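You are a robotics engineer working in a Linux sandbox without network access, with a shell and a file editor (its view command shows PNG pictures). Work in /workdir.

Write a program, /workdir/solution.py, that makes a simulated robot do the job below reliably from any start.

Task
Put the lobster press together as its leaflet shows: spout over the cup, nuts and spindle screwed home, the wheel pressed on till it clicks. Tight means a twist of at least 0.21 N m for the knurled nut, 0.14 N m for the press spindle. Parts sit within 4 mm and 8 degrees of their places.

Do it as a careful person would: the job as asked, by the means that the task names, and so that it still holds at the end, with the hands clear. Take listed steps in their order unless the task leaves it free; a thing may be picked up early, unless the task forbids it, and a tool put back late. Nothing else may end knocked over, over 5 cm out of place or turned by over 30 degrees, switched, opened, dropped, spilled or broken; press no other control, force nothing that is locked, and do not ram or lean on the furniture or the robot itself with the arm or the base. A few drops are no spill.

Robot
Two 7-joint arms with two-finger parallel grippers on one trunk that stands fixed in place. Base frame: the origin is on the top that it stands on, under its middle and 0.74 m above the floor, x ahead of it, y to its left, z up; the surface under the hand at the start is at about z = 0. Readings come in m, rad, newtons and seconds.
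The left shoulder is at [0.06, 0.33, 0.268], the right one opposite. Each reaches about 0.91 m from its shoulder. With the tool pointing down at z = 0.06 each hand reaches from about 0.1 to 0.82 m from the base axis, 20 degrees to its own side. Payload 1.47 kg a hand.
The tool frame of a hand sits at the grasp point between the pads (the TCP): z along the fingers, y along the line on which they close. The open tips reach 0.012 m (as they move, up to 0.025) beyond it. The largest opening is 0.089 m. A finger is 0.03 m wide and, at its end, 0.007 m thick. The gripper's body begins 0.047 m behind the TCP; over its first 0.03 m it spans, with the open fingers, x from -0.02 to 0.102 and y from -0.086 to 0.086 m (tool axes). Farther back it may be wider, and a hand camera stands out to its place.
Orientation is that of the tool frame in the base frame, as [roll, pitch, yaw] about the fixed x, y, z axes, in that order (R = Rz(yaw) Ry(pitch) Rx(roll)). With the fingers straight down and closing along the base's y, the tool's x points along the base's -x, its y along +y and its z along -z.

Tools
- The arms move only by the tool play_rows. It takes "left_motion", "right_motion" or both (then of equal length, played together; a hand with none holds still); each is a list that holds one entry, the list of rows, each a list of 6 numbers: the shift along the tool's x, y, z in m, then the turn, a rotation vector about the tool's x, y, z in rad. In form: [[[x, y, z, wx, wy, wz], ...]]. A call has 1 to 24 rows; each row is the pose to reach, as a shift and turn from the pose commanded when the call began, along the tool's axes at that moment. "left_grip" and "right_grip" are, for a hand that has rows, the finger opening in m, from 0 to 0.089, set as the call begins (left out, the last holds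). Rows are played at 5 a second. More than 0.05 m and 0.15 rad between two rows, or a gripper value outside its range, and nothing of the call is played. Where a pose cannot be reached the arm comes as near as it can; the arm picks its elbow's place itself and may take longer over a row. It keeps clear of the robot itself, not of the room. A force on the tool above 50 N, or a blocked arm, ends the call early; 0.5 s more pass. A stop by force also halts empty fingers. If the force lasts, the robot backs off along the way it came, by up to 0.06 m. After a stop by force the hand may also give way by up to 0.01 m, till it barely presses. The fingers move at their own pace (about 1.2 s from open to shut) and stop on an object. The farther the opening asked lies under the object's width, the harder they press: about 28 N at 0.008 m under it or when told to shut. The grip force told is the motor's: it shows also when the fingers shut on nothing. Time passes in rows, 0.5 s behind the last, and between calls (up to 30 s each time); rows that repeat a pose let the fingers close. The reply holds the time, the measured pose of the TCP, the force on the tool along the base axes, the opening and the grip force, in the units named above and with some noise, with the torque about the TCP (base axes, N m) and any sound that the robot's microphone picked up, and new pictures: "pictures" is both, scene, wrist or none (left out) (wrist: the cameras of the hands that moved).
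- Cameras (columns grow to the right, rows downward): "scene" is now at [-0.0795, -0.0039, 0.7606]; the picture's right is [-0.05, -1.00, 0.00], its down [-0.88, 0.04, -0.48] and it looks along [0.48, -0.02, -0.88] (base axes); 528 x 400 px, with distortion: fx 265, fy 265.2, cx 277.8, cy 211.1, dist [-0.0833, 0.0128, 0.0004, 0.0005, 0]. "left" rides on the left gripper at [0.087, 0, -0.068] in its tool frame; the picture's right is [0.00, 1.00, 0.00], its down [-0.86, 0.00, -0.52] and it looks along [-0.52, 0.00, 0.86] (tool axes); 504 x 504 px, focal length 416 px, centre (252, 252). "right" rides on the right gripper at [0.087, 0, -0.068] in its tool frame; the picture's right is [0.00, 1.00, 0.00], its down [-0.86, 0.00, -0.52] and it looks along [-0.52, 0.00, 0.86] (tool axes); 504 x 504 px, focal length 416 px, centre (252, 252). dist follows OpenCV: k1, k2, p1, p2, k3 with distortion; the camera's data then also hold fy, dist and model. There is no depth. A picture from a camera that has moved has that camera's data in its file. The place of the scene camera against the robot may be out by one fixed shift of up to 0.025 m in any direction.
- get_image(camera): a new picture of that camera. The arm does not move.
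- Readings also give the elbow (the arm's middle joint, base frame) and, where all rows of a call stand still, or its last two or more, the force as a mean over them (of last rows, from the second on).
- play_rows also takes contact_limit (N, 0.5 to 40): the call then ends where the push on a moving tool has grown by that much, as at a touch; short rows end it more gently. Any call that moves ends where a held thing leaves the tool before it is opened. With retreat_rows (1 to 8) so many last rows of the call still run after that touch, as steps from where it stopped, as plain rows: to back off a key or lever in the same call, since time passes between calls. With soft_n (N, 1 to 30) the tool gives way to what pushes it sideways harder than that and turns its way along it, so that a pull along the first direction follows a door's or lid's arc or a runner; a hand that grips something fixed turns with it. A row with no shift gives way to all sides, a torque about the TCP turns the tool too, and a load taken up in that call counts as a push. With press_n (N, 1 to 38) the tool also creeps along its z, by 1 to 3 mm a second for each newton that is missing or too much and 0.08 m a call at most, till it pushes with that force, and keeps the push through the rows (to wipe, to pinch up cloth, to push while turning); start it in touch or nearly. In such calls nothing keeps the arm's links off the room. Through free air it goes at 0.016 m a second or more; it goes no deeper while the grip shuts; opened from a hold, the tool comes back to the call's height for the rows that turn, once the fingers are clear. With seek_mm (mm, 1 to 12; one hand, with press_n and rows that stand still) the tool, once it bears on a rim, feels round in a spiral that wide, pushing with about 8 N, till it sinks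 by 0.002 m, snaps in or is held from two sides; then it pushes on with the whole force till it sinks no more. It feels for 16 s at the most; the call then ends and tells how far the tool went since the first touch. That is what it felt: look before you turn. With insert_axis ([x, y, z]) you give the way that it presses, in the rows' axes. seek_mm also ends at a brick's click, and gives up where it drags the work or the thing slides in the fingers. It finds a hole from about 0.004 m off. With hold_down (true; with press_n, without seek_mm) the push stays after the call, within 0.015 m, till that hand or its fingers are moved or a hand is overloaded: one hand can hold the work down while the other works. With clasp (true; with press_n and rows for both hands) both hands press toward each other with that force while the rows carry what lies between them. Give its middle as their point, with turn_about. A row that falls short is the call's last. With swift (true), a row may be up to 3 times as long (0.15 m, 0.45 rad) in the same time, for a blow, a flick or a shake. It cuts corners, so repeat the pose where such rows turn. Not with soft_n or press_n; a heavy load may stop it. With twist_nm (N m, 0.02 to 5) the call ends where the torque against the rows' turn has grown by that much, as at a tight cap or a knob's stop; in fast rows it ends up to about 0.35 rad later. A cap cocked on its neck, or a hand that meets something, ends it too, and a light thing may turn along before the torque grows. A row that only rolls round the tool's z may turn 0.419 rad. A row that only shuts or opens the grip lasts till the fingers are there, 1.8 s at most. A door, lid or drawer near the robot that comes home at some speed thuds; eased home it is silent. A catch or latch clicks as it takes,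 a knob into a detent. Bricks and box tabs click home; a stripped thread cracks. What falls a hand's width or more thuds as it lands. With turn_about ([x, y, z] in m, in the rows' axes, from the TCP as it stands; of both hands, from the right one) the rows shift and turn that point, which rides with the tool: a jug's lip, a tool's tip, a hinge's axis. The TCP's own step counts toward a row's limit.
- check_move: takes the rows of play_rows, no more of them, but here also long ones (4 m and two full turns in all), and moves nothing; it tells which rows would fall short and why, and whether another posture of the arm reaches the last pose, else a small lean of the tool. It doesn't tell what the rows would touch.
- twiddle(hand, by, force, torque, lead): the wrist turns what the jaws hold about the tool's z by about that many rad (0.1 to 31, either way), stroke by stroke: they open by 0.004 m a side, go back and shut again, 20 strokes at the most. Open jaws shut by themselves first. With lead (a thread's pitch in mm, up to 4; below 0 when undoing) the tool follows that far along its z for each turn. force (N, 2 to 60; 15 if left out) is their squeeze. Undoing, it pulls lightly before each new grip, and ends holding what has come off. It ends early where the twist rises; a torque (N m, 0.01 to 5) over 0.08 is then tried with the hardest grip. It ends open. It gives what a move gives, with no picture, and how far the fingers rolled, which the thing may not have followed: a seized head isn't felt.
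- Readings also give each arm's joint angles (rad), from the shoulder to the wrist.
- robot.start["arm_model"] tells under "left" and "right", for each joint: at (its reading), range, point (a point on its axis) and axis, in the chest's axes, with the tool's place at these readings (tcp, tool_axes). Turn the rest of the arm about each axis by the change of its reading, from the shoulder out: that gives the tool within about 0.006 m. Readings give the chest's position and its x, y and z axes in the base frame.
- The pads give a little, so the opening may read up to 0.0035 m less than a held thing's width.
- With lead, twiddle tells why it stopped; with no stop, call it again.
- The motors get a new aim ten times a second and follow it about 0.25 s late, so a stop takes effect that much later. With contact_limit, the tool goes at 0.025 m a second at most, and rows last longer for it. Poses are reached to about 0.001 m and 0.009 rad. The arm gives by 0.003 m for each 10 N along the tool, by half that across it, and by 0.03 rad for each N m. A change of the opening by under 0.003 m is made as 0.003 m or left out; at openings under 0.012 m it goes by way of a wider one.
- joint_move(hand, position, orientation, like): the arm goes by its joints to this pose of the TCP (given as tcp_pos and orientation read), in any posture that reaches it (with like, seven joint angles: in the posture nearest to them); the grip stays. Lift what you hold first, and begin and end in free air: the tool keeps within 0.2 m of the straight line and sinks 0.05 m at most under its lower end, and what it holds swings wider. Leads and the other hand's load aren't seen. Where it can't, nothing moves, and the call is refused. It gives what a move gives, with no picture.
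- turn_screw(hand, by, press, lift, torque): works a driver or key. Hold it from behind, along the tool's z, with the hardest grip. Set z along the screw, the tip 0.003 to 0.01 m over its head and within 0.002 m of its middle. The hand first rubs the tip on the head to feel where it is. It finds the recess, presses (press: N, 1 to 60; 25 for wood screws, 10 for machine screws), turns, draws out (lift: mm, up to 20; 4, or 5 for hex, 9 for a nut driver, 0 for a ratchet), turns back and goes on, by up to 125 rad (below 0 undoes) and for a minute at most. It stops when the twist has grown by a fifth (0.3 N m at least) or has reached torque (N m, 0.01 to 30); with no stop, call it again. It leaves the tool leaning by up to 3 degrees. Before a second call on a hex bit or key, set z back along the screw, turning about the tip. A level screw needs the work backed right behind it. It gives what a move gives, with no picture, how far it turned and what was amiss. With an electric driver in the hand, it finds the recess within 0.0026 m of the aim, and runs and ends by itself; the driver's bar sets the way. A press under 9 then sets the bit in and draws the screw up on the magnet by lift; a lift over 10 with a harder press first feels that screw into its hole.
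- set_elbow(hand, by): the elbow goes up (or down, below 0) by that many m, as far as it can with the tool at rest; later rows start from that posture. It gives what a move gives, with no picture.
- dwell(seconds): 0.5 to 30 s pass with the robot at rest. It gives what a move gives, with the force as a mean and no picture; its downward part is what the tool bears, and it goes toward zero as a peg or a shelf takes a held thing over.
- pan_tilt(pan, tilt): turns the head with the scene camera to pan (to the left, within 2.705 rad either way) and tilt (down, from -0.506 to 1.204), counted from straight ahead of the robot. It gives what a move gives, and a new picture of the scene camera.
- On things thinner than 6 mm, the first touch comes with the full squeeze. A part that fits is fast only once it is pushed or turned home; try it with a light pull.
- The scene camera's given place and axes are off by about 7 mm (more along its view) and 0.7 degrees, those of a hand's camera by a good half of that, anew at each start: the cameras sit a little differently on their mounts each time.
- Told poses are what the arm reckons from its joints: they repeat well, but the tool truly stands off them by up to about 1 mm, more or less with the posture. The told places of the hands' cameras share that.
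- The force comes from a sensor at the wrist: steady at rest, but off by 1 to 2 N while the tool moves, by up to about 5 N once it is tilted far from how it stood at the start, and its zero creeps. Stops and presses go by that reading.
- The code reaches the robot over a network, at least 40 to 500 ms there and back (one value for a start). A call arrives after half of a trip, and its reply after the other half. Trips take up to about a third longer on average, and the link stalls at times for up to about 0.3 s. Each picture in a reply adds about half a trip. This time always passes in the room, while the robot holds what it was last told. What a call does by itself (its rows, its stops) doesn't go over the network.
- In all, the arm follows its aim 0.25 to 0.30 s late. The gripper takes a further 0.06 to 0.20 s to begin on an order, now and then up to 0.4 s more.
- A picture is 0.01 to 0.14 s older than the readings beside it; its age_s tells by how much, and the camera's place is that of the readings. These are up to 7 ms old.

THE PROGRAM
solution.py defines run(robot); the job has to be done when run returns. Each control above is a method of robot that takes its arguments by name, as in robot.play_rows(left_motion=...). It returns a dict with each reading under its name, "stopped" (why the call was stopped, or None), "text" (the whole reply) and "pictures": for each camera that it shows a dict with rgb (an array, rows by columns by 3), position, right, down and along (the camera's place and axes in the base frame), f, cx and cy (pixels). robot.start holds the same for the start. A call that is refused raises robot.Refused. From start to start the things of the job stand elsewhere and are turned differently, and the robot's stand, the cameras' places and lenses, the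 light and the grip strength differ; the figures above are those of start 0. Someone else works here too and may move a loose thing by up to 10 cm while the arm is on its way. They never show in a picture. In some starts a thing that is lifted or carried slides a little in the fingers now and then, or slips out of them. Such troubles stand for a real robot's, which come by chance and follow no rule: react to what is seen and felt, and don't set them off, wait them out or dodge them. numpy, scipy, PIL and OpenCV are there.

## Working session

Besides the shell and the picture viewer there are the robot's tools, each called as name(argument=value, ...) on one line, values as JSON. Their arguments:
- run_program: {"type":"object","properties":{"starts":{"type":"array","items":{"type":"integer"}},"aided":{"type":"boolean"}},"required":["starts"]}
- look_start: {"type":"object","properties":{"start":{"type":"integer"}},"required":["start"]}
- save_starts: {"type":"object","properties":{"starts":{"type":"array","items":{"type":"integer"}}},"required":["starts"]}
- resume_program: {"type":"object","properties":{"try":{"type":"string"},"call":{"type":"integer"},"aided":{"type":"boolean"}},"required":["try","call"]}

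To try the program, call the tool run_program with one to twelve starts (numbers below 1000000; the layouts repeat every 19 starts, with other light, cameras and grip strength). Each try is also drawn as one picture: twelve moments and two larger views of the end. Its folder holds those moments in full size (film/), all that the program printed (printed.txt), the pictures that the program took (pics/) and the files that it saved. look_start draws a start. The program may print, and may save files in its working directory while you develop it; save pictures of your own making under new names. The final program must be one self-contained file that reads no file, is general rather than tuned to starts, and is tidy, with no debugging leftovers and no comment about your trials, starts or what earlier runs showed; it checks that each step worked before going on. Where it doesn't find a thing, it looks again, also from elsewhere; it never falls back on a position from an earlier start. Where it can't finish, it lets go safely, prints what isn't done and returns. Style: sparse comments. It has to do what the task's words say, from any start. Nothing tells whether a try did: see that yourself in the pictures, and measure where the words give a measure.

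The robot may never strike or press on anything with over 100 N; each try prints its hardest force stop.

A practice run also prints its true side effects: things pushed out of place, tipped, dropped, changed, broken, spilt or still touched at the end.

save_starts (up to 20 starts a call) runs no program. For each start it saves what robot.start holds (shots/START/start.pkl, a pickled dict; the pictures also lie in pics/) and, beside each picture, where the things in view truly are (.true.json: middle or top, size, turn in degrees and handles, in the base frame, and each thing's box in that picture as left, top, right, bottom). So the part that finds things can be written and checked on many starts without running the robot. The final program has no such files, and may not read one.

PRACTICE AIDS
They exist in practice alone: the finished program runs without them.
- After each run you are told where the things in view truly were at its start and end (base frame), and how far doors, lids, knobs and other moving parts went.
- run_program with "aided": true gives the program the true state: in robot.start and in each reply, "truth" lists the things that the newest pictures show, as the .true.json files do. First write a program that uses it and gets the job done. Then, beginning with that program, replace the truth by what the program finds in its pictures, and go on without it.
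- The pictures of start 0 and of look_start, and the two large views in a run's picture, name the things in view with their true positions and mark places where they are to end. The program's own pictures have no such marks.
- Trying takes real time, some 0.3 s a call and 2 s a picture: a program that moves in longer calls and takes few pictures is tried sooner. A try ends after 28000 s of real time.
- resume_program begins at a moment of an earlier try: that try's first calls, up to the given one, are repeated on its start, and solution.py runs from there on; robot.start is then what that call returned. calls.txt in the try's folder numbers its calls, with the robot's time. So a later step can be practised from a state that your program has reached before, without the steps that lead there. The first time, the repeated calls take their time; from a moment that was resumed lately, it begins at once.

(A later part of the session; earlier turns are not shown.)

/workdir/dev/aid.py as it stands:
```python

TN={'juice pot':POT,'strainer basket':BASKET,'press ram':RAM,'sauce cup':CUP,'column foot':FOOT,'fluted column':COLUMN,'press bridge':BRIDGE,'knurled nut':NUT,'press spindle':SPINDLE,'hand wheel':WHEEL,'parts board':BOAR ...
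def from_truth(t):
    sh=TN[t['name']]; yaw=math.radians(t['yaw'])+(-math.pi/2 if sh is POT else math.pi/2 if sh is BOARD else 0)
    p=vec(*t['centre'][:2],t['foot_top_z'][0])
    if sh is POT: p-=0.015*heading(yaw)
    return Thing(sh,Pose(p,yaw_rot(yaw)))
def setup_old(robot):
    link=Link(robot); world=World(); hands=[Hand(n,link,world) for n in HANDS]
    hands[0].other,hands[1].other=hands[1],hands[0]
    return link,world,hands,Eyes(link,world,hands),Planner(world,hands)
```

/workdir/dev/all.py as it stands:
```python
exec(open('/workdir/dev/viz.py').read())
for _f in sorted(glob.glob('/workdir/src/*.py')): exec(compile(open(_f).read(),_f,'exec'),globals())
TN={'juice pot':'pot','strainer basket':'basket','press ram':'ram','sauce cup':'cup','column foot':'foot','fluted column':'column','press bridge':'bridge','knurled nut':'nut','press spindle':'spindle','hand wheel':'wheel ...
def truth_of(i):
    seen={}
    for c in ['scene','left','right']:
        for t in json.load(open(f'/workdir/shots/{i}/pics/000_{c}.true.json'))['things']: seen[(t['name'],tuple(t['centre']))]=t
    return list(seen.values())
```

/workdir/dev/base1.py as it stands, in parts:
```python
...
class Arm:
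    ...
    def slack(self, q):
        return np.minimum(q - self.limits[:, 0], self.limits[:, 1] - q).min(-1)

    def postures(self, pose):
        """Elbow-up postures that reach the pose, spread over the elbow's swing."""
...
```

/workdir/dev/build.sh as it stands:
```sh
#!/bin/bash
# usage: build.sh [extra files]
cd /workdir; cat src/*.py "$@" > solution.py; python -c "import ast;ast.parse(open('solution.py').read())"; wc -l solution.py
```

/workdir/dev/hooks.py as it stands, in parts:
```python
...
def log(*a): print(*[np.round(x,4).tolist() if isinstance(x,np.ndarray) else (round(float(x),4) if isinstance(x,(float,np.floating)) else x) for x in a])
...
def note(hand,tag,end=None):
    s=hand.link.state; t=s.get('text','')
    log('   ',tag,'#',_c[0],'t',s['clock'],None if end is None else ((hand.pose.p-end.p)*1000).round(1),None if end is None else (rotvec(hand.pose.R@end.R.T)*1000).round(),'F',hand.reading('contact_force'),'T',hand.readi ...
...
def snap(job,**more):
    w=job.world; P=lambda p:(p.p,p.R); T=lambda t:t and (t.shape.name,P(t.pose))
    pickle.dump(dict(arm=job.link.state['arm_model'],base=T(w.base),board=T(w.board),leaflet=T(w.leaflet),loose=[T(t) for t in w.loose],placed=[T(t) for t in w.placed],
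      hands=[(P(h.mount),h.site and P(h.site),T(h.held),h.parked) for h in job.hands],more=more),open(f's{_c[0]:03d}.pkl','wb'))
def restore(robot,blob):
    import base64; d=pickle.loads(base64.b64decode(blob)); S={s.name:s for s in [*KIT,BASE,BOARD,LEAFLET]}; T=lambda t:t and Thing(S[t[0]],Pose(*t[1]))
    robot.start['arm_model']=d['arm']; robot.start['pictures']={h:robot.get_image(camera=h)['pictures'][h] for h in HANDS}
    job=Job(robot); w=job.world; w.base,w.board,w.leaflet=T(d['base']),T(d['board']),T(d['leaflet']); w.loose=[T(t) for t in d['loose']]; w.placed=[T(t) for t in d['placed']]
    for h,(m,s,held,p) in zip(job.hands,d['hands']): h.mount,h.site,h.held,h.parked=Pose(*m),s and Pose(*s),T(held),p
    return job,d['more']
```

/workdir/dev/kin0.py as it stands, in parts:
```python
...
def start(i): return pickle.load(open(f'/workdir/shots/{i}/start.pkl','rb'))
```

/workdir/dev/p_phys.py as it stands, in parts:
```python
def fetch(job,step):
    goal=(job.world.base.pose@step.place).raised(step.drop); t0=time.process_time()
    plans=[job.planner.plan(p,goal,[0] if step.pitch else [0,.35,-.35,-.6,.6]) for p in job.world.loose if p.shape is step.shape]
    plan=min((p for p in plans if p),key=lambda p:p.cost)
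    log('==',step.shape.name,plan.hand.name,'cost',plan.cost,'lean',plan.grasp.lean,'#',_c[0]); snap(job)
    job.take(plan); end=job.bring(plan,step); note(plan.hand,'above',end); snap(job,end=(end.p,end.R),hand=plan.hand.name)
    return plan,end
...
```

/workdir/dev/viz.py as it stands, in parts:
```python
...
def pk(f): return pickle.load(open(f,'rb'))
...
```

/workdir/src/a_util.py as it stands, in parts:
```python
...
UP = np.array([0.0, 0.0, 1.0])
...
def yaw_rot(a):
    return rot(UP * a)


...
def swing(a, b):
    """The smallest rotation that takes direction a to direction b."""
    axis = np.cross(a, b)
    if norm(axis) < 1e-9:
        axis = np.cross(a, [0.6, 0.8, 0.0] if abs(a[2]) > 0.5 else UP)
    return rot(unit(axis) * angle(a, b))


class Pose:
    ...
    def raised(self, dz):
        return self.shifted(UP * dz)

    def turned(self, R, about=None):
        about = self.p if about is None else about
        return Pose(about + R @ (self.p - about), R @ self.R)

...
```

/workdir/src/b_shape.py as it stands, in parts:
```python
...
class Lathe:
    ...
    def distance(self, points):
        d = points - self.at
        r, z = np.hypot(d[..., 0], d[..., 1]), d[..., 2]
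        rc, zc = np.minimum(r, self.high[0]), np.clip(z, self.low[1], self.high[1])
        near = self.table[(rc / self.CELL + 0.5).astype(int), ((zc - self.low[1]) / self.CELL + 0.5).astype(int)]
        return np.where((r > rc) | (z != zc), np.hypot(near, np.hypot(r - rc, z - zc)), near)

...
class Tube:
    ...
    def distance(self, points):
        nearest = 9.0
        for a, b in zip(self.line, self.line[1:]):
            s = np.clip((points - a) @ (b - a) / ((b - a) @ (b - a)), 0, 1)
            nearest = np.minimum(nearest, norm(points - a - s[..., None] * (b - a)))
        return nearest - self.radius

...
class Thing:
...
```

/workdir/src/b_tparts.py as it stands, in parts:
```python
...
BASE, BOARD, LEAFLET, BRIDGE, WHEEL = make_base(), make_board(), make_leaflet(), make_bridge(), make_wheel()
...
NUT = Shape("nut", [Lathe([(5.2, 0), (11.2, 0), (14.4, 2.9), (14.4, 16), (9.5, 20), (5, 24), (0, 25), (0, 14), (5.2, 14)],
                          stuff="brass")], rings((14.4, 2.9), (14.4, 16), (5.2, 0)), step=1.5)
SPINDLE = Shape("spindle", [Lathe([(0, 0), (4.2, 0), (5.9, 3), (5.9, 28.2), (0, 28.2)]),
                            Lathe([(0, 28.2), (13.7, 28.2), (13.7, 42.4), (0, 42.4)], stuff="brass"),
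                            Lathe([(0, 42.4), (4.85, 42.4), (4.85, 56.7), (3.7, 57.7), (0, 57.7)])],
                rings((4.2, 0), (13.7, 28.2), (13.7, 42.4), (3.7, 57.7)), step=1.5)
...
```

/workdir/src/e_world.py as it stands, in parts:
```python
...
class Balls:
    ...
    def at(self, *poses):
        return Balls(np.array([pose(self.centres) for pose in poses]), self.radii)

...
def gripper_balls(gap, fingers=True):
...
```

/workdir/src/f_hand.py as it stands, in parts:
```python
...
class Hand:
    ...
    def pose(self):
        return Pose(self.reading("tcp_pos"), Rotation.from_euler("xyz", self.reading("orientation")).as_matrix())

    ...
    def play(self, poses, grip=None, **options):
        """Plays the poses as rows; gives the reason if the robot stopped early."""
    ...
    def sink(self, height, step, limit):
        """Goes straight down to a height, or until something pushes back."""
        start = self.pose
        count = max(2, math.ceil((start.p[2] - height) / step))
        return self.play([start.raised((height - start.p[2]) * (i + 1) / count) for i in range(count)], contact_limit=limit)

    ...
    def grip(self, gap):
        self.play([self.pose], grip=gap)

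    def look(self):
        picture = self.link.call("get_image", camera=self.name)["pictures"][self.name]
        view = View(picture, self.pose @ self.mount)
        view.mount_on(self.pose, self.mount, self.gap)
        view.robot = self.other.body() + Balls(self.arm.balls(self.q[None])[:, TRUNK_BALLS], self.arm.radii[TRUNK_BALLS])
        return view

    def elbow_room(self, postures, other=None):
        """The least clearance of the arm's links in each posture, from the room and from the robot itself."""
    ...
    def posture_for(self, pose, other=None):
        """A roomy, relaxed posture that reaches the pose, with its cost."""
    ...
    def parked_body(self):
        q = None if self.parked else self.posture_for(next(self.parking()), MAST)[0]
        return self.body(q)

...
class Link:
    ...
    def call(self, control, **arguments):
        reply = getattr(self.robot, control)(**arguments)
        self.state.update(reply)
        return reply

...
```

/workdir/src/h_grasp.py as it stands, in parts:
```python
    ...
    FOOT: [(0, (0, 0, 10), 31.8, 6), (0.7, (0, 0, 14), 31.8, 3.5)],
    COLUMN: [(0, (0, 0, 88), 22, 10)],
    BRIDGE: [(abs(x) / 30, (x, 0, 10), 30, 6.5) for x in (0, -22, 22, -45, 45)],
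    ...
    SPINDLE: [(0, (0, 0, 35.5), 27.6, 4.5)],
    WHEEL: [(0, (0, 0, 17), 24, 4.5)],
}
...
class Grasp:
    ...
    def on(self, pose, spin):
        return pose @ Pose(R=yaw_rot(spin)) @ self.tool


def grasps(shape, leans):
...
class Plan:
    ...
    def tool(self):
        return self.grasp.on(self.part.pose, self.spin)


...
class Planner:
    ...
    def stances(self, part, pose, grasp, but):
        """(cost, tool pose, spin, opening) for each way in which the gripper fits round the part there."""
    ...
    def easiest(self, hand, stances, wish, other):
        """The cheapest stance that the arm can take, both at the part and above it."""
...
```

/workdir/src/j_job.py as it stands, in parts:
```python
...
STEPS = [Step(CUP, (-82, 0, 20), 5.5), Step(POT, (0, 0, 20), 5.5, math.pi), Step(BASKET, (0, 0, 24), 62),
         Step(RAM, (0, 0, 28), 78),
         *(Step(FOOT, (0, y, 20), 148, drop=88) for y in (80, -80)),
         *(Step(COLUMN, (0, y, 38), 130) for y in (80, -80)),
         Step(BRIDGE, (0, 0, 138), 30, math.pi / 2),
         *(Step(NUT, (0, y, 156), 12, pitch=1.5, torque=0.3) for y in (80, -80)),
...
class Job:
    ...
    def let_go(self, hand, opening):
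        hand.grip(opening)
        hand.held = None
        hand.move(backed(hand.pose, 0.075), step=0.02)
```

```bash
cd /workdir; cat > dev/blob.sh <<'E'
#!/bin/bash
echo "BLOB='$(base64 -w0 $1)'" > /workdir/tmp/blob.py
E
chmod +x dev/blob.sh; dev/blob.sh runs/012_start0/s215.pkl; tail -8 runs/012_start0/calls.txt | cut -c1-200
python - <<'E'
s=open('/workdir/dev/p_phys.py').read()
open('/workdir/dev/p_r1.py','w').write(s[:s.index('def run')]+'''
def tr(job,hand,name): hand.look(); log('      truth',[(t['centre'],t['yaw'],t.get('tilt')) for t in job.link.state['truth'] if name in t['name'] and t['centre'][2]>0.1])
def run(robot):
    job,m=restore(robot,BLOB); world=job.world; hand=job.hands[0]; end=Pose(*m['end']); hand.held=None
    for q in (0.3,0.36):
        job.link.call('twiddle',hand=hand.name,by=3.0,lead=1.5,torque=q); note(hand,f'twiddle {q}',end); tr(job,hand,'nut')
    job.let_go(hand,0.045); world.placed.append(Thing(NUT,world.base.pose@STEPS[9].place))
    for step in STEPS[10:]:
        plan,end=fetch(job,step); hand=plan.hand
        hand.sink(end.p[2],0.001,5); note(hand,'down',end); snap(job,end=(end.p,end.R),hand=plan.hand.name); tr(job,hand,step.shape.name)
        if step.shape is NUT:
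            for i in range(16):
                p=hand.pose; room=hand.q[6]+2.85; n=max(2,math.ceil(room/0.3))
                r=hand.play([p.turned(yaw_rot(-room*(j+1)/n)).raised(-0.0015*room*(j+1)/n/math.tau) for j in range(n)],twist_nm=0.15); note(hand,f'own {room:.2f} {hand.q[6]}',end); tr(job,hand,'nut')
                if r: break
                hand.grip(0.038); p=hand.pose; back=2.85-hand.q[6]; n=math.ceil(back/0.4)
                p=Pose((*end.p[:2],p.p[2]),swing(p.axis,-UP)@p.R)
                hand.play([p.turned(yaw_rot(back*(j+1)/n)) for j in range(n)]); note(hand,'back',end); hand.grip(0); note(hand,'regrip',end)
                if i>7: break
            for q in (0.15,0.21,0.3):
                job.link.call('twiddle',hand=hand.name,by=3.0,lead=1.5,torque=q); note(hand,f'twiddle {q}',end); tr(job,hand,'nut')
        elif step.pitch:
            for i in range(5):
                r=job.link.call('twiddle',hand=hand.name,by=15.0,lead=2.0,torque=0.2); note(hand,'twiddle',end); tr(job,hand,'spindle')
                if r['stopped']: break
        else:
            for f in (8,14,20,28):
                hand.play([hand.pose]*8,press_n=f); note(hand,f'press {f}',end); tr(job,hand,'wheel')
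        job.let_go(hand,plan.release); world.placed.append(Thing(step.shape,world.base.pose@step.place))
''')
E
sed -i "s/\[0\] if step.pitch else/[0] if step.pitch or step.shape is WHEEL else/" dev/p_r1.py
dev/build.sh dev/hooks.py dev/aid.py tmp/blob.py dev/p_r1.py
```

```text
214 403.4 s play_rows
215 406.5 s play_rows
216 470.5 s twiddle
217 470.8 s get_image
218 536.1 s twiddle
219 536.4 s get_image
220 559.8 s twiddle
221 560.1 s get_image
1487 solution.py
```

resume_program(try="012_start0", call=221, aided=true)

```text
start 0: the program crashed; ended at 929 s after 93 calls; force stops 0; side effects: none; picture: runs/013_start0/film.png
truly, at the start (base frame, m): juice pot middle [0.39, 0.245, 0.033], turned -28.0 degrees; strainer basket middle [0.463, 0.413, 0.041], turned -158.0 degrees; press ram middle [0.278, 0.39, 0.049], turned -132.0 degrees; sauce cup middle [0.149, 0.093, 0.016], turned 6.0 degrees; column foot middle [0.392, -0.283, 0.017], turned -138.0 degrees; fluted column middle [0.415, -0.142, 0.058], turned -91.0 degrees; column foot middle [0.219, 0.099, 0.009], turned 83.0 degrees; fluted column middle [0.413, -0.202, 0.058], turned -91.0 degrees; press bridge middle [0.173, -0.17, 0.009], turned -85.0 degrees; knurled nut middle [0.253, -0.055, 0.013], turned 127.0 degrees; knurled nut middle [0.55, -0.223, 0.013], turned 85.0 degrees; press spindle middle [0.468, -0.053, 0.029], turned -169.0 degrees; hand wheel middle [0.268, -0.368, 0.015], turned -25.0 degrees; lobster press leaflet middle [0.619, 0.095, 0.133], turned -87.0 degrees; parts board middle [0.333, -0.22, 0.019], turned -91.0 degrees
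truly, at the end (base frame, m): juice pot middle [0.371, 0.054, 0.053], turned -91.0 degrees; strainer basket middle [0.385, 0.053, 0.065], turned -170.0 degrees; press ram middle [0.385, 0.053, 0.077], turned -129.0 degrees; sauce cup middle [0.304, 0.055, 0.036], turned 10.0 degrees; column foot middle [0.386, -0.026, 0.029], turned -134.0 degrees; fluted column middle [0.385, 0.134, 0.088], turned -91.0 degrees; column foot middle [0.386, 0.134, 0.029], turned 76.0 degrees; fluted column middle [0.386, -0.026, 0.088], turned -90.0 degrees; press bridge middle [0.386, 0.053, 0.147], turned -90.0 degrees; knurled nut middle [0.386, 0.134, 0.168], turned 168.0 degrees; knurled nut middle [0.386, -0.026, 0.175], turned 162.0 degrees; press spindle middle [0.386, 0.053, 0.157], turned 168.0 degrees; hand wheel middle [0.268, -0.367, 0.015], turned -25.0 degrees; lobster press leaflet middle [0.619, 0.095, 0.133], turned -87.0 degrees; parts board middle [0.333, -0.22, 0.019], turned -91.0 degrees
l 64 twiddle t 730.1 None
    twiddle 0.3 # 64 t 730.1 [0.1, -0.0, 6.2] [10.0, 1.0, -48.0] F [0.1, -1.0, -0.1] T [0.16, 0.02, -0.01] gap 0.0425 ['fingers rolled: 3.002', 'strokes: 3']
      truth [([0.386, 0.134, 0.168], 168.0, 0), ([0.386, -0.026, 0.175], 162.0, 0)]
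== spindle right cost 0.5298 lean 0 # 67
   fit [-0.6487, 0.0478, -0.3753] 0.774
   fit [-0.0171, 0.0934, -0.1054] 0.7574
   inhand [-0.2681, -0.0145, 0.3685] [1.4272, 0.4946, 0.0225] 0.7394 21
   inhand [-0.3331, -0.1407, 0.6545] [4.5263, 5.8624, 0.6058] 0.7673 21
    above # 81 t 755.4 [-0.1, 0.1, 32.2] [-1.0, -5.0, -7.0] F [-0.1, -0.9, -0.9] T [0.14, -0.01, -0.02] gap 0.0278 []
  call 82 play_rows t 761.2 stopped in row 24 (right hand): the force on the tool changed by as much as was asked; the commanded pose now lies on the row's line, as far along as the tool g
    down # 82 t 761.2 [0.2, -0.3, 9.5] [-1.0, -5.0, -7.0] F [0.2, -1.1, 0.1] T [0.16, 0.02, -0.02] gap 0.0278 ["stopped in row 24 (right hand): the force on the tool changed by as much as was asked; the commanded pose now lies on the row's line, as far along as the tool got"]
      truth [([0.386, 0.053, 0.167], 160.0, 0)]
  call 84 twiddle t 822.3 None
    twiddle # 84 t 822.3 [-0.2, -1.5, 6.2] [16.0, -8.0, 693.0] F [-0.1, -1.1, 0.0] T [0.16, -0.02, -0.03] gap 0.0414 ['fingers rolled: 14.992', 'strokes: 6']
      truth [([0.386, 0.053, 0.163], 20.0, 0)]
  call 86 twiddle t 886.1 None
    twiddle # 86 t 886.1 [-0.0, -2.0, 3.1] [24.0, -23.0, 1399.0] F [0.0, -1.4, 0.0] T [0.21, -0.01, -0.03] gap 0.0414 ['fingers rolled: 14.992', 'strokes: 7']
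      truth [([0.386, 0.053, 0.159], -119.0, 0)]
  call 88 twiddle t 925.6 the twist at the wrist rose to the torque asked for
    twiddle # 88 t 925.6 [-0.4, -2.1, 2.1] [37.0, -19.0, 983.0] F [-0.2, -1.3, -0.2] T [0.2, -0.02, -0.02] gap 0.0414 ['fingers rolled: 7.243', 'strokes: 5', 'stopped: the twist at the wrist rose to the torque asked for']
      truth [([0.386, 0.053, 0.157], 168.0, 0)]
Traceback (most recent call last):
  File "solution.py", line 1467, in run
    plan,end=fetch(job,step); hand=plan.hand
             ~~~~~^^^^^^^^^^
  File "solution.py", line 1455, in fetch
    plan=min((p for p in plans if p),key=lambda p:p.cost)
ValueError: min() iterable argument is empty
```

```bash
cd /workdir; cut -c1-200 runs/013_start0/printed.txt | sed 's/stopped in row \([0-9]*\).*/STOP \1/; s/\["STOP/STOP/' | grep -v '  call' | grep -v 'back #' | head -56 | sed 's/(\[0.386, 0.134, 0.168\], 168.0, 0), //'; ls runs/013_start0/s*.pkl
```

```text
    twiddle 0.3 # 1 t 573.5 [0.3, -0.5, -1.9] [-7.0, 10.0, -2496.0] F [-0.1, -0.4, 0.3] T [0.04, 0.01, 0.01] gap 0.0425 ['fingers rolled: 0.017', 'strokes: 2', 'stopped: the twist at the wrist rose to
      truth [([0.386, 0.134, 0.168], 171.0, 0)]
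    twiddle 0.36 # 3 t 586.6 [0.3, -0.6, -2.1] [-6.0, 9.0, -2592.0] F [-0.1, -0.4, 0.3] T [0.07, 0.02, 0.01] gap 0.0425 ['fingers rolled: 0.017', 'strokes: 2', 'stopped: the twist at the wrist rose to
      truth [([0.386, 0.134, 0.168], 168.0, 0)]
== nut right cost 0.5411 lean 0 # 6
   fit [0.447, 0.4193, -0.0945] 0.7797
   fit [0.062, 0.0704, 0.0013] 0.7421
   inhand [-0.055, -0.0237, -0.3618] [0.0349, -0.3394, -0.0049] 0.5438 5
   inhand [-0.2257, -0.0229, -0.4165] [-0.344, -14.1213, -0.4617] 0.5306 5
    above # 21 t 617.6 [0.1, 0.5, 16.5] [1.0, 5.0, -8.0] F [-0.2, -0.8, -0.8] T [0.12, -0.03, 0.0] gap 0.0285 []
    down # 22 t 620.3 [0.1, -0.0, 9.1] [1.0, 5.0, -8.0] F [-0.1, -2.0, 0.7] T [0.1, 0.01, -0.01] gap 0.0285 STOP 9
      truth [([0.386, -0.026, 0.178], 42.0, 0)]
    own 5.16 3.047 # 24 t 624.4 [-0.1, 0.2, 8.6] [1.0, 4.0, -1502.0] F [-0.1, -1.3, 0.0] T [0.16, 0.0, -0.03] gap 0.0281 ["right hand out of reach, approached as far as the arm can: row 6 (row 6: the 
      truth [([0.386, -0.026, 0.177], -42.0, 0)]
    regrip # 27 t 627.7 [-0.1, 0.4, 8.5] [1.0, 4.0, -1502.0] F [0.0, -0.8, 0.1] T [0.16, -0.01, -0.02] gap 0.0281 []
    own 5.90 3.047 # 28 t 628.7 [-0.0, 0.4, 8.5] [-1.0, 3.0, -1502.0] F [0.0, -0.6, 0.0] T [0.12, 0.0, -0.03] gap 0.0281 ["right hand out of reach, approached as far as the arm can: row 1 (row 1: the 
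      truth [([0.386, -0.026, 0.177], -42.0, 0)]
    regrip # 31 t 632.4 [-0.0, 0.4, 8.4] [-1.0, 3.0, -1502.0] F [0.0, -0.7, 0.2] T [0.13, -0.01, -0.01] gap 0.0281 []
    own 5.90 3.047 # 32 t 633.4 [-0.0, 0.4, 8.4] [-1.0, 3.0, -1502.0] F [0.0, -0.8, 0.2] T [0.14, 0.0, -0.03] gap 0.0281 ["right hand out of reach, approached as far as the arm can: row 1 (row 1: the 
      truth [([0.386, -0.026, 0.177], -42.0, 0)]
    regrip # 35 t 636.9 [-0.0, 0.4, 8.4] [-3.0, 4.0, -1504.0] F [0.2, -0.8, 0.1] T [0.15, 0.01, -0.01] gap 0.0281 []
    own 5.90 3.049 # 36 t 637.9 [-0.0, 0.4, 8.3] [-3.0, 4.0, -1504.0] F [-0.2, -0.7, 0.1] T [0.14, -0.01, -0.03] gap 0.0281 ["right hand out of reach, approached as far as the arm can: row 1 (row 1: t
      truth [([0.386, -0.026, 0.177], -42.0, 0)]
    regrip # 39 t 641.0 [0.1, 0.5, 9.3] [-3.0, 4.0, -1504.0] F [0.1, -0.7, 0.2] T [0.13, -0.03, -0.04] gap 0.0281 []
    own 5.90 3.051 # 40 t 642.0 [0.1, 0.5, 9.3] [-3.0, 4.0, -1506.0] F [0.2, -0.5, 0.4] T [0.11, 0.0, -0.04] gap 0.0281 ["right hand out of reach, approached as far as the arm can: row 1 (row 1: the a
      truth [([0.386, -0.026, 0.177], -42.0, 0)]
    regrip # 43 t 645.5 [0.3, 0.1, 9.4] [-3.0, 4.0, -1506.0] F [0.2, -0.7, 0.4] T [0.14, 0.01, -0.03] gap 0.0281 []
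    own 5.90 3.051 # 44 t 646.5 [0.3, 0.1, 9.4] [-3.0, 4.0, -1506.0] F [0.1, -0.7, 0.5] T [0.13, -0.01, -0.04] gap 0.0281 ["right hand out of reach, approached as far as the arm can: row 1 (row 1: the
      truth [([0.386, -0.026, 0.177], -42.0, 0)]
    regrip # 47 t 649.9 [0.3, 0.3, 8.1] [-3.0, 4.0, -1497.0] F [0.0, -0.8, 0.1] T [0.15, 0.0, -0.03] gap 0.0281 []
    own 5.89 3.044 # 48 t 650.9 [0.3, 0.3, 8.1] [-3.0, 4.0, -1497.0] F [0.0, -0.7, 0.1] T [0.13, -0.01, -0.04] gap 0.0281 ["right hand out of reach, approached as far as the arm can: row 1 (row 1: the
      truth [([0.386, -0.026, 0.177], -42.0, 0)]
    regrip # 51 t 654.4 [0.5, 0.3, 9.3] [-3.0, 4.0, -1499.0] F [0.1, -1.0, 0.3] T [0.16, 0.0, -0.03] gap 0.0281 []
    own 5.89 3.044 # 52 t 655.4 [0.5, 0.3, 9.3] [-3.0, 4.0, -1499.0] F [0.1, -0.7, 0.4] T [0.14, -0.01, -0.04] gap 0.0281 ["right hand out of reach, approached as far as the arm can: row 1 (row 1: the
      truth [([0.386, -0.026, 0.177], -42.0, 0)]
    regrip # 55 t 658.9 [0.3, 0.3, 9.0] [-3.0, 4.0, -1499.0] F [-0.1, -1.0, 0.0] T [0.13, -0.01, -0.02] gap 0.0281 []
    own 5.90 3.046 # 56 t 660.0 [0.3, 0.3, 9.0] [-3.0, 4.0, -1499.0] F [-0.1, -1.1, 0.1] T [0.14, -0.01, -0.03] gap 0.0281 ["right hand out of reach, approached as far as the arm can: row 1 (row 1: th
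      truth [([0.386, -0.026, 0.177], -42.0, 0)]
    regrip # 59 t 663.5 [0.3, 0.3, 8.9] [-3.0, 4.0, -1499.0] F [0.0, -0.8, 0.1] T [0.14, 0.0, -0.03] gap 0.0281 []
    twiddle 0.15 # 60 t 688.4 [0.1, 0.5, 8.2] [9.0, -1.0, 730.0] F [-0.1, -1.0, -0.1] T [0.15, 0.0, -0.01] gap 0.0425 ['fingers rolled: 3.002', 'strokes: 3']
      truth [([0.386, -0.026, 0.176], 146.0, 0)]
    twiddle 0.21 # 62 t 705.9 [0.3, 1.8, 7.4] [8.0, -1.0, -183.0] F [-0.1, -1.1, -0.1] T [0.17, -0.01, -0.01] gap 0.0425 ['fingers rolled: 3.002', 'strokes: 3']
      truth [([0.386, -0.026, 0.176], -26.0, 0)]
    twiddle 0.3 # 64 t 730.1 [0.1, -0.0, 6.2] [10.0, 1.0, -48.0] F [0.1, -1.0, -0.1] T [0.16, 0.02, -0.01] gap 0.0425 ['fingers rolled: 3.002', 'strokes: 3']
      truth [([0.386, -0.026, 0.175], 162.0, 0)]
== spindle right cost 0.5298 lean 0 # 67
   fit [-0.6487, 0.0478, -0.3753] 0.774
   fit [-0.0171, 0.0934, -0.1054] 0.7574
   inhand [-0.2681, -0.0145, 0.3685] [1.4272, 0.4946, 0.0225] 0.7394 21
   inhand [-0.3331, -0.1407, 0.6545] [4.5263, 5.8624, 0.6058] 0.7673 21
    above # 81 t 755.4 [-0.1, 0.1, 32.2] [-1.0, -5.0, -7.0] F [-0.1, -0.9, -0.9] T [0.14, -0.01, -0.02] gap 0.0278 []
    down # 82 t 761.2 [0.2, -0.3, 9.5] [-1.0, -5.0, -7.0] F [0.2, -1.1, 0.1] T [0.16, 0.02, -0.02] gap 0.0278 STOP 24
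      truth [([0.386, 0.053, 0.167], 160.0, 0)]
    twiddle # 84 t 822.3 [-0.2, -1.5, 6.2] [16.0, -8.0, 693.0] F [-0.1, -1.1, 0.0] T [0.16, -0.02, -0.03] gap 0.0414 ['fingers rolled: 14.992', 'strokes: 6']
      truth [([0.386, 0.053, 0.163], 20.0, 0)]
    twiddle # 86 t 886.1 [-0.0, -2.0, 3.1] [24.0, -23.0, 1399.0] F [0.0, -1.4, 0.0] T [0.21, -0.01, -0.03] gap 0.0414 ['fingers rolled: 14.992', 'strokes: 7']
runs/013_start0/s006.pkl
runs/013_start0/s021.pkl
runs/013_start0/s022.pkl
runs/013_start0/s067.pkl
runs/013_start0/s081.pkl
runs/013_start0/s082.pkl
```

```bash
cd /workdir; tail -4 runs/013_start0/calls.txt | cut -c1-100; head -3 runs/013_start0/calls.txt; dev/blob.sh runs/013_start0/s082.pkl
sed -i 's/WHEEL: \[(0, (0, 0, 17), 24, 4.5)\]/WHEEL: [(0, (0, 0, 17), 23.8, 3.5)]/; s/COLUMN: \[(0, (0, 0, 88), 22, 10)\]/COLUMN: [(0, (0, 0, 88), 22.4, 10)]/' src/h_grasp.py
python - <<'E'
s=open('/workdir/dev/p_r1.py').read()
open('/workdir/dev/p_r1.py','w').write(s[:s.index('def run')]+'''
def run(robot):
    job,m=restore(robot,BLOB); world=job.world; hand=job.hands[1]; hand.held=None
    world.placed.append(Thing(SPINDLE,world.base.pose@STEPS[11].place))
    [t for t in world.loose if t.shape is WHEEL][0].pose.p[2]=0.002
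    for step in STEPS[12:]:
        plan,end=fetch(job,step); hand=plan.hand
        hand.sink(end.p[2],0.001,5); note(hand,'down',end); snap(job,end=(end.p,end.R),hand=plan.hand.name); tr(job,hand,step.shape.name)
        for f in (6,10,14,18,22,26):
            hand.play([hand.pose]*8,press_n=f); note(hand,f'press {f}',end); tr(job,hand,'wheel')
        p=hand.pose
        r=hand.play([p.raised(0.0005*i) for i in range(1,20)],contact_limit=5); note(hand,'pull',end); tr(job,hand,'wheel')
        log({k:v for k,v in job.link.state.items() if 'left' not in k and 'right' not in k and k not in('pictures','truth','arm_model','text')})
        job.let_go(hand,plan.release); world.placed.append(Thing(step.shape,world.base.pose@step.place))
''')
E
dev/build.sh dev/hooks.py dev/aid.py tmp/blob.py dev/p_r1.py
```

```text
311 925.6 s twiddle
312 925.9 s get_image
313 927.1 s play_rows
314 929.1 s play_rows
1 5.0 s play_rows
2 7.4 s play_rows
3 7.7 s get_image
1474 solution.py
```

resume_program(try="013_start0", call=314, aided=true)

```text
start 0: the program crashed; ended at 930 s after 2 calls; force stops 0; side effects: none; picture: runs/014_start0/film.png
truly, at the start (base frame, m): juice pot middle [0.39, 0.245, 0.033], turned -28.0 degrees; strainer basket middle [0.463, 0.413, 0.041], turned -158.0 degrees; press ram middle [0.278, 0.39, 0.049], turned -132.0 degrees; sauce cup middle [0.149, 0.093, 0.016], turned 6.0 degrees; column foot middle [0.392, -0.283, 0.017], turned -138.0 degrees; fluted column middle [0.415, -0.142, 0.058], turned -91.0 degrees; column foot middle [0.219, 0.099, 0.009], turned 83.0 degrees; fluted column middle [0.413, -0.202, 0.058], turned -91.0 degrees; press bridge middle [0.173, -0.17, 0.009], turned -85.0 degrees; knurled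 nut middle [0.253, -0.055, 0.013], turned 127.0 degrees; knurled nut middle [0.55, -0.223, 0.013], turned 85.0 degrees; press spindle middle [0.468, -0.053, 0.029], turned -169.0 degrees; hand wheel middle [0.268, -0.368, 0.015], turned -25.0 degrees; lobster press leaflet middle [0.619, 0.095, 0.133], turned -87.0 degrees; parts board middle [0.333, -0.22, 0.019], turned -91.0 degrees
truly, at the end (base frame, m): juice pot middle [0.371, 0.054, 0.053], turned -91.0 degrees; strainer basket middle [0.385, 0.053, 0.065], turned -170.0 degrees; press ram middle [0.385, 0.053, 0.077], turned -129.0 degrees; sauce cup middle [0.304, 0.055, 0.036], turned 10.0 degrees; column foot middle [0.386, -0.026, 0.029], turned -134.0 degrees; fluted column middle [0.385, 0.134, 0.088], turned -91.0 degrees; column foot middle [0.386, 0.134, 0.029], turned 76.0 degrees; fluted column middle [0.386, -0.026, 0.088], turned -90.0 degrees; press bridge middle [0.386, 0.053, 0.147], turned -90.0 degrees; knurled nut middle [0.386, 0.134, 0.168], turned 168.0 degrees; knurled nut middle [0.386, -0.026, 0.175], turned 162.0 degrees; press spindle middle [0.386, 0.053, 0.157], turned 168.0 degrees; hand wheel middle [0.268, -0.367, 0.015], turned -25.0 degrees; lobster press leaflet middle [0.619, 0.095, 0.133], turned -87.0 degrees; parts board middle [0.333, -0.22, 0.019], turned -91.0 degrees
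Traceback (most recent call last):
  File "solution.py", line 1467, in run
    plan,end=fetch(job,step); hand=plan.hand
             ~~~~~^^^^^^^^^^
  File "solution.py", line 1455, in fetch
    plan=min((p for p in plans if p),key=lambda p:p.cost)
ValueError: min() iterable argument is empty
```

```bash
cd /workdir; cat > dev/offline.py <<'E'
import base64
exec(open('/workdir/dev/hooks.py').read())
class Fake:
    class Refused(Exception): pass
    def __init__(s,start,state=None):
        s.start=pk(f'/workdir/shots/{start}/start.pkl'); s.pics=s.start['pictures']
        if state: s.start.update(state)
    def get_image(s,camera): return {'pictures':s.pics}
def offline(snapf,start,viewf=None):
    r=Fake(start,viewf and pk(viewf)['state']); return restore(r,base64.b64encode(open(snapf,'rb').read()))
E
cat > tmp/c14.py <<'E'
exec(open('dev/all.py').read()); exec(open('dev/offline.py').read())
job,m=offline('runs/013_start0/s082.pkl',0); w=job.world; w.placed.append(Thing(SPINDLE,w.base.pose@STEPS[11].place))
p=[t for t in w.loose if t.shape is WHEEL][0]; p.pose.p[2]=0.002
g=grasps(WHEEL,[0])[0]; goal=w.base.pose@STEPS[12].place
print(len(job.planner.stances(p,p.pose,g,p)),len(job.planner.stances(p,goal,g,p)))
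b=gripper_balls(0.038); t=g.on(goal,0); c=b.at(t).centres[0]
print((Thing(WHEEL,goal).distance(c)-b.radii).min(), [(x.shape.name,(x.distance(c)-b.radii).min().round(4)) for x in w.placed], g.tool.p)
E
python tmp/c14.py
```

```text
36 36
0.003105898131329158 [('cup', np.float64(0.1381)), ('pot', np.float64(0.0961)), ('basket', np.float64(0.0754)), ('ram', np.float64(0.0557)), ('foot', np.float64(0.1475)), ('foot', np.float64(0.1475)), ('column', np.float64(0.0594)), ('column', np.float64(0.0594)), ('bridge', np.float64(0.0284)), ('nut', np.float64(0.0349)), ('nut', np.float64(0.0349)), ('spindle', np.float64(0.0111))] [0.       0.       0.038405]
```

```bash
cd /workdir; cat >> tmp/c14.py <<'E'
print(p.pose.p, w.board.pose.p)
for h in job.hands:
    body=h.other.parked_body()
    for c,t,s,o in job.planner.stances(p,p.pose,g,p)[::6]:
        Q=h.arm.postures(t); print(h.name,round(t.yaw,2),len(Q),h.posture_for(t,body)[1],len(Q) and (h.elbow_room(Q,body).max().round(3),h.arm.slack(Q).max().round(2)))
    print(job.planner.easiest(h,job.planner.stances(p,p.pose,g,p),lambda t:0,body),job.planner.easiest(h,job.planner.stances(p,goal,g,p),lambda t:0,body))
E
python tmp/c14.py | tail -15
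```

```text
[ 0.268 -0.368  0.002] [ 0.333 -0.22   0.   ]
left 2.71 0 inf 0
left -2.53 0 inf 0
left -1.48 0 inf 0
left -0.44 0 inf 0
left 0.61 0 inf 0
left 1.66 0 inf 0
(inf, None) (np.float64(0.14083703376237236), (np.float64(1.3962634015954636), 0.0378))
right 2.71 11 inf (np.float64(0.026), np.float64(0.13))
right -2.53 9 inf (np.float64(0.026), np.float64(0.13))
right -1.48 12 inf (np.float64(0.026), np.float64(0.13))
right -0.44 12 inf (np.float64(0.026), np.float64(0.13))
right 0.61 12 inf (np.float64(0.026), np.float64(0.13))
right 1.66 12 inf (np.float64(0.026), np.float64(0.13))
(inf, None) (inf, None)
```

```bash
cd /workdir; cat > tmp/c14.py <<'E'
exec(open('dev/all.py').read()); exec(open('dev/offline.py').read())
job,m=offline('runs/013_start0/s082.pkl',0,sorted(glob.glob('runs/013_start0/v*.pkl'))[-1]); w=job.world; w.placed.append(Thing(SPINDLE,w.base.pose@STEPS[11].place))
p=[t for t in w.loose if t.shape is WHEEL][0]; p.pose.p[2]=0.002
g=grasps(WHEEL,[0])[0]; goal=w.base.pose@STEPS[12].place
h=job.hands[1]; t=g.on(p.pose,0); Q=h.arm.postures(t); print(h.arm.limits.T)
for q,r,s in zip(Q,h.elbow_room(Q),h.arm.slack(Q)): print(q.round(2),round(r,3),round(s,2))
pl=job.planner.plan(p,goal,[0,.35,-.35,.6,-.6]); print(pl.cost,pl.grasp.lean,pl.hand.name)
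E
python tmp/c14.py | tail -15
```

```text
[[-3.05433 -2.02458 -3.05433 -0.05236 -3.05433 -1.65806 -3.05433]
 [ 3.05433  2.05949  3.05433  3.15905  3.05433  3.10669  3.05433]]
[ 1.92  1.97 -1.6   3.02  1.59  1.97  2.5 ] -0.047 0.09
[ 0.79 -1.34 -1.4   3.03 -1.37  1.36 -2.03] -0.109 0.13
[ 0.64 -0.9  -1.2   3.06 -1.14  0.93 -2.16] -0.07 0.1
[ 0.49 -0.71 -1.    3.08 -0.95  0.74 -2.29] -0.03 0.07
[ 0.34 -0.61 -0.8   3.11 -0.77  0.64 -2.41] 0.001 0.05
[ 0.2  -0.56 -0.6   3.12 -0.58  0.58 -2.53] 0.026 0.03
[-0.7  -0.62  0.8   3.11  0.77  0.64  2.92] 0.004 0.05
[-0.85 -0.71  1.    3.08  0.95  0.74  2.8 ] -0.005 0.07
[-1.   -0.9   1.2   3.06  1.14  0.93  2.67] -0.01 0.1
[-1.15 -1.34  1.4   3.03  1.38  1.36  2.54] -0.033 0.13
[-2.28  1.97  1.6   3.02 -1.59  1.97 -1.98] -0.093 0.09
1.8603780393306824 0.35 right
```

```bash
cd /workdir && ls -la . src dev tmp | head -100 && wc -l src/*.py
```

```text
.:
total 116
drwxr-xr-x  9 agent agent  4096 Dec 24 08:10 .
drwxr-xr-x 22 root  root   4096 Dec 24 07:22 ..
drwxr-xr-x  2 agent agent  4096 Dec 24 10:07 dev
drwxr-xr-x  2 agent agent  4096 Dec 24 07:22 pics
drwxr-xr-x 17 agent agent  4096 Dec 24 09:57 runs
drwxr-xr-x 21 agent agent  4096 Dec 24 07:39 shots
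-rw-r--r--  1 agent agent 77878 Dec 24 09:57 solution.py
drwxr-xr-x  2 agent agent  4096 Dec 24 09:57 src
drwxr-xr-x  3 agent agent  4096 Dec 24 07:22 start0
drwxr-xr-x  2 agent agent  4096 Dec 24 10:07 tmp

dev:
total 104
drwxr-xr-x 2 agent agent  4096 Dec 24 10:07 .
drwxr-xr-x 9 agent agent  4096 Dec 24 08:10 ..
-rw-r--r-- 1 agent agent   709 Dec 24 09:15 aid.py
-rw-r--r-- 1 agent agent   649 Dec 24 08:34 all.py
-rw-r--r-- 1 agent agent  1793 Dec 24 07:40 base0.py
-rw-r--r-- 1 agent agent 10338 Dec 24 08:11 base1.py
-rwxr-xr-x 1 agent agent    66 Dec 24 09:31 blob.sh
-rwxr-xr-x 1 agent agent   170 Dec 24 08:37 build.sh
-rw-r--r-- 1 agent agent  5535 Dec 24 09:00 bundle.py
-rw-r--r-- 1 agent agent  4379 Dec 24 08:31 dims.py
-rw-r--r-- 1 agent agent  2540 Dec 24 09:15 hooks.py
-rw-r--r-- 1 agent agent  2980 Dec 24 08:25 joint.py
-rw-r--r-- 1 agent agent  1248 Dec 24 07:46 kin0.py
-rw-r--r-- 1 agent agent   605 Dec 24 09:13 obs11.py
-rw-r--r-- 1 agent agent   467 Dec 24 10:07 offline.py
-rw-r--r-- 1 agent agent   645 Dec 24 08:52 p_cal.py
-rw-r--r-- 1 agent agent   882 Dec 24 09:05 p_close.py
-rw-r--r-- 1 agent agent  1636 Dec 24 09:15 p_phys.py
-rw-r--r-- 1 agent agent  1721 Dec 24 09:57 p_r1.py
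-rw-r--r-- 1 agent agent  1059 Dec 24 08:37 p_survey.py
-rw-r--r-- 1 agent agent   389 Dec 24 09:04 pnp.py
-rw-r--r-- 1 agent agent  1961 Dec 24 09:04 viz.py

src:
total 92
drwxr-xr-x 2 agent agent  4096 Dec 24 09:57 .
drwxr-xr-x 9 agent agent  4096 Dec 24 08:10 ..
-rw-r--r-- 1 agent agent  2439 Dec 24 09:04 a_util.py
-rw-r--r-- 1 agent agent  9226 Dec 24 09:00 b_shape.py
-rw-r--r-- 1 agent agent  4300 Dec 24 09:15 b_tparts.py
-rw-r--r-- 1 agent agent 11860 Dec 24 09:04 c_vision.py
-rw-r--r-- 1 agent agent  4722 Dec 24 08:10 d_kin.py
-rw-r--r-- 1 agent agent  3714 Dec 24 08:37 e_world.py
-rw-r--r-- 1 agent agent 11244 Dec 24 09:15 f_hand.py
-rw-r--r-- 1 agent agent  7860 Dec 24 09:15 g_eyes.py
-rw-r--r-- 1 agent agent  5923 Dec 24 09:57 h_grasp.py
-rw-r--r-- 1 agent agent  4328 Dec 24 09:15 j_job.py

tmp:
total 12584
drwxr-xr-x 2 agent agent    4096 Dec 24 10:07 .
drwxr-xr-x 9 agent agent    4096 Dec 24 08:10 ..
-rw-r--r-- 1 agent agent 3300790 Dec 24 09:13 a.png
-rw-r--r-- 1 agent agent 1815192 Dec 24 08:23 b.png
-rw-r--r-- 1 agent agent    7386 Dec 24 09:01 b1.pkl
-rw-r--r-- 1 agent agent    7420 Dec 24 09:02 b2.pkl
-rw-r--r-- 1 agent agent    7420 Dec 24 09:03 b3.pkl
-rw-r--r-- 1 agent agent    7292 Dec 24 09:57 blob.py
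-rw-r--r-- 1 agent agent     356 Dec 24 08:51 c1.py
-rw-r--r-- 1 agent agent    1151 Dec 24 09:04 c10.py
-rw-r--r-- 1 agent agent    1388 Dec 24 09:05 c11.py
-rw-r--r-- 1 agent agent     418 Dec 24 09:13 c12.py
-rw-r--r-- 1 agent agent    4081 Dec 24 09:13 c13.py
-rw-r--r-- 1 agent agent     617 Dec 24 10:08 c14.py
-rw-r--r-- 1 agent agent     591 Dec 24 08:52 c2.py
-rw-r--r-- 1 agent agent     485 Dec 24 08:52 c3.py
-rw-r--r-- 1 agent agent     664 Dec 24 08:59 c4.py
-rw-r--r-- 1 agent agent     559 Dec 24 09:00 c5.py
-rw-r--r-- 1 agent agent     583 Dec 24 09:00 c6.py
-rw-r--r-- 1 agent agent     812 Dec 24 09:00 c7.py
-rw-r--r-- 1 agent agent    1316 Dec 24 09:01 c8.py
-rw-r--r-- 1 agent agent     857 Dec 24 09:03 c9.py
-rw-r--r-- 1 agent agent    2328 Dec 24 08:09 g.py
-rw-r--r-- 1 agent agent    1151 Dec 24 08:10 k.py
-rw-r--r-- 1 agent agent     442 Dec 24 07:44 leaf.py
-rw-r--r-- 1 agent agent     497 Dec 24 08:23 m2.py
-rw-r--r-- 1 agent agent    1466 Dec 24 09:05 m9.pkl
-rw-r--r-- 1 agent agent     709 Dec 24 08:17 mont.py
-rw-r--r-- 1 agent agent     312 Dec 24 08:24 mountL4.pkl
-rw-r--r-- 1 agent agent     312 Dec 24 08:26 mountL4c.pkl
-rw-r--r-- 1 agent agent     312 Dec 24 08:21 mountR4.pkl
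-rw-r--r-- 1 agent agent     312 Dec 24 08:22 mountR4b.pkl
-rw-r--r-- 1 agent agent     312 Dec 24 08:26 mountR4c.pkl
-rw-r--r-- 1 agent agent    1273 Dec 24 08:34 s1.py
-rw-r--r-- 1 agent agent     565 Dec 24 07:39 sheet.py
-rw-r--r-- 1 agent agent 2451227 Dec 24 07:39 sheet0.png
-rw-r--r-- 1 agent agent 2405087 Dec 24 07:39 sheet1.png
-rw-r--r-- 1 agent agent 2745066 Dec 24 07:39 sheet2.png
-rw-r--r-- 1 agent agent     547 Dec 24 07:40 tr.py
  104 src/a_util.py
  211 src/b_shape.py
   72 src/b_tparts.py
  229 src/c_vision.py
  100 src/d_kin.py
   76 src/e_world.py
  236 src/f_hand.py
  155 src/g_eyes.py
  122 src/h_grasp.py
   96 src/j_job.py
 1401 total
```

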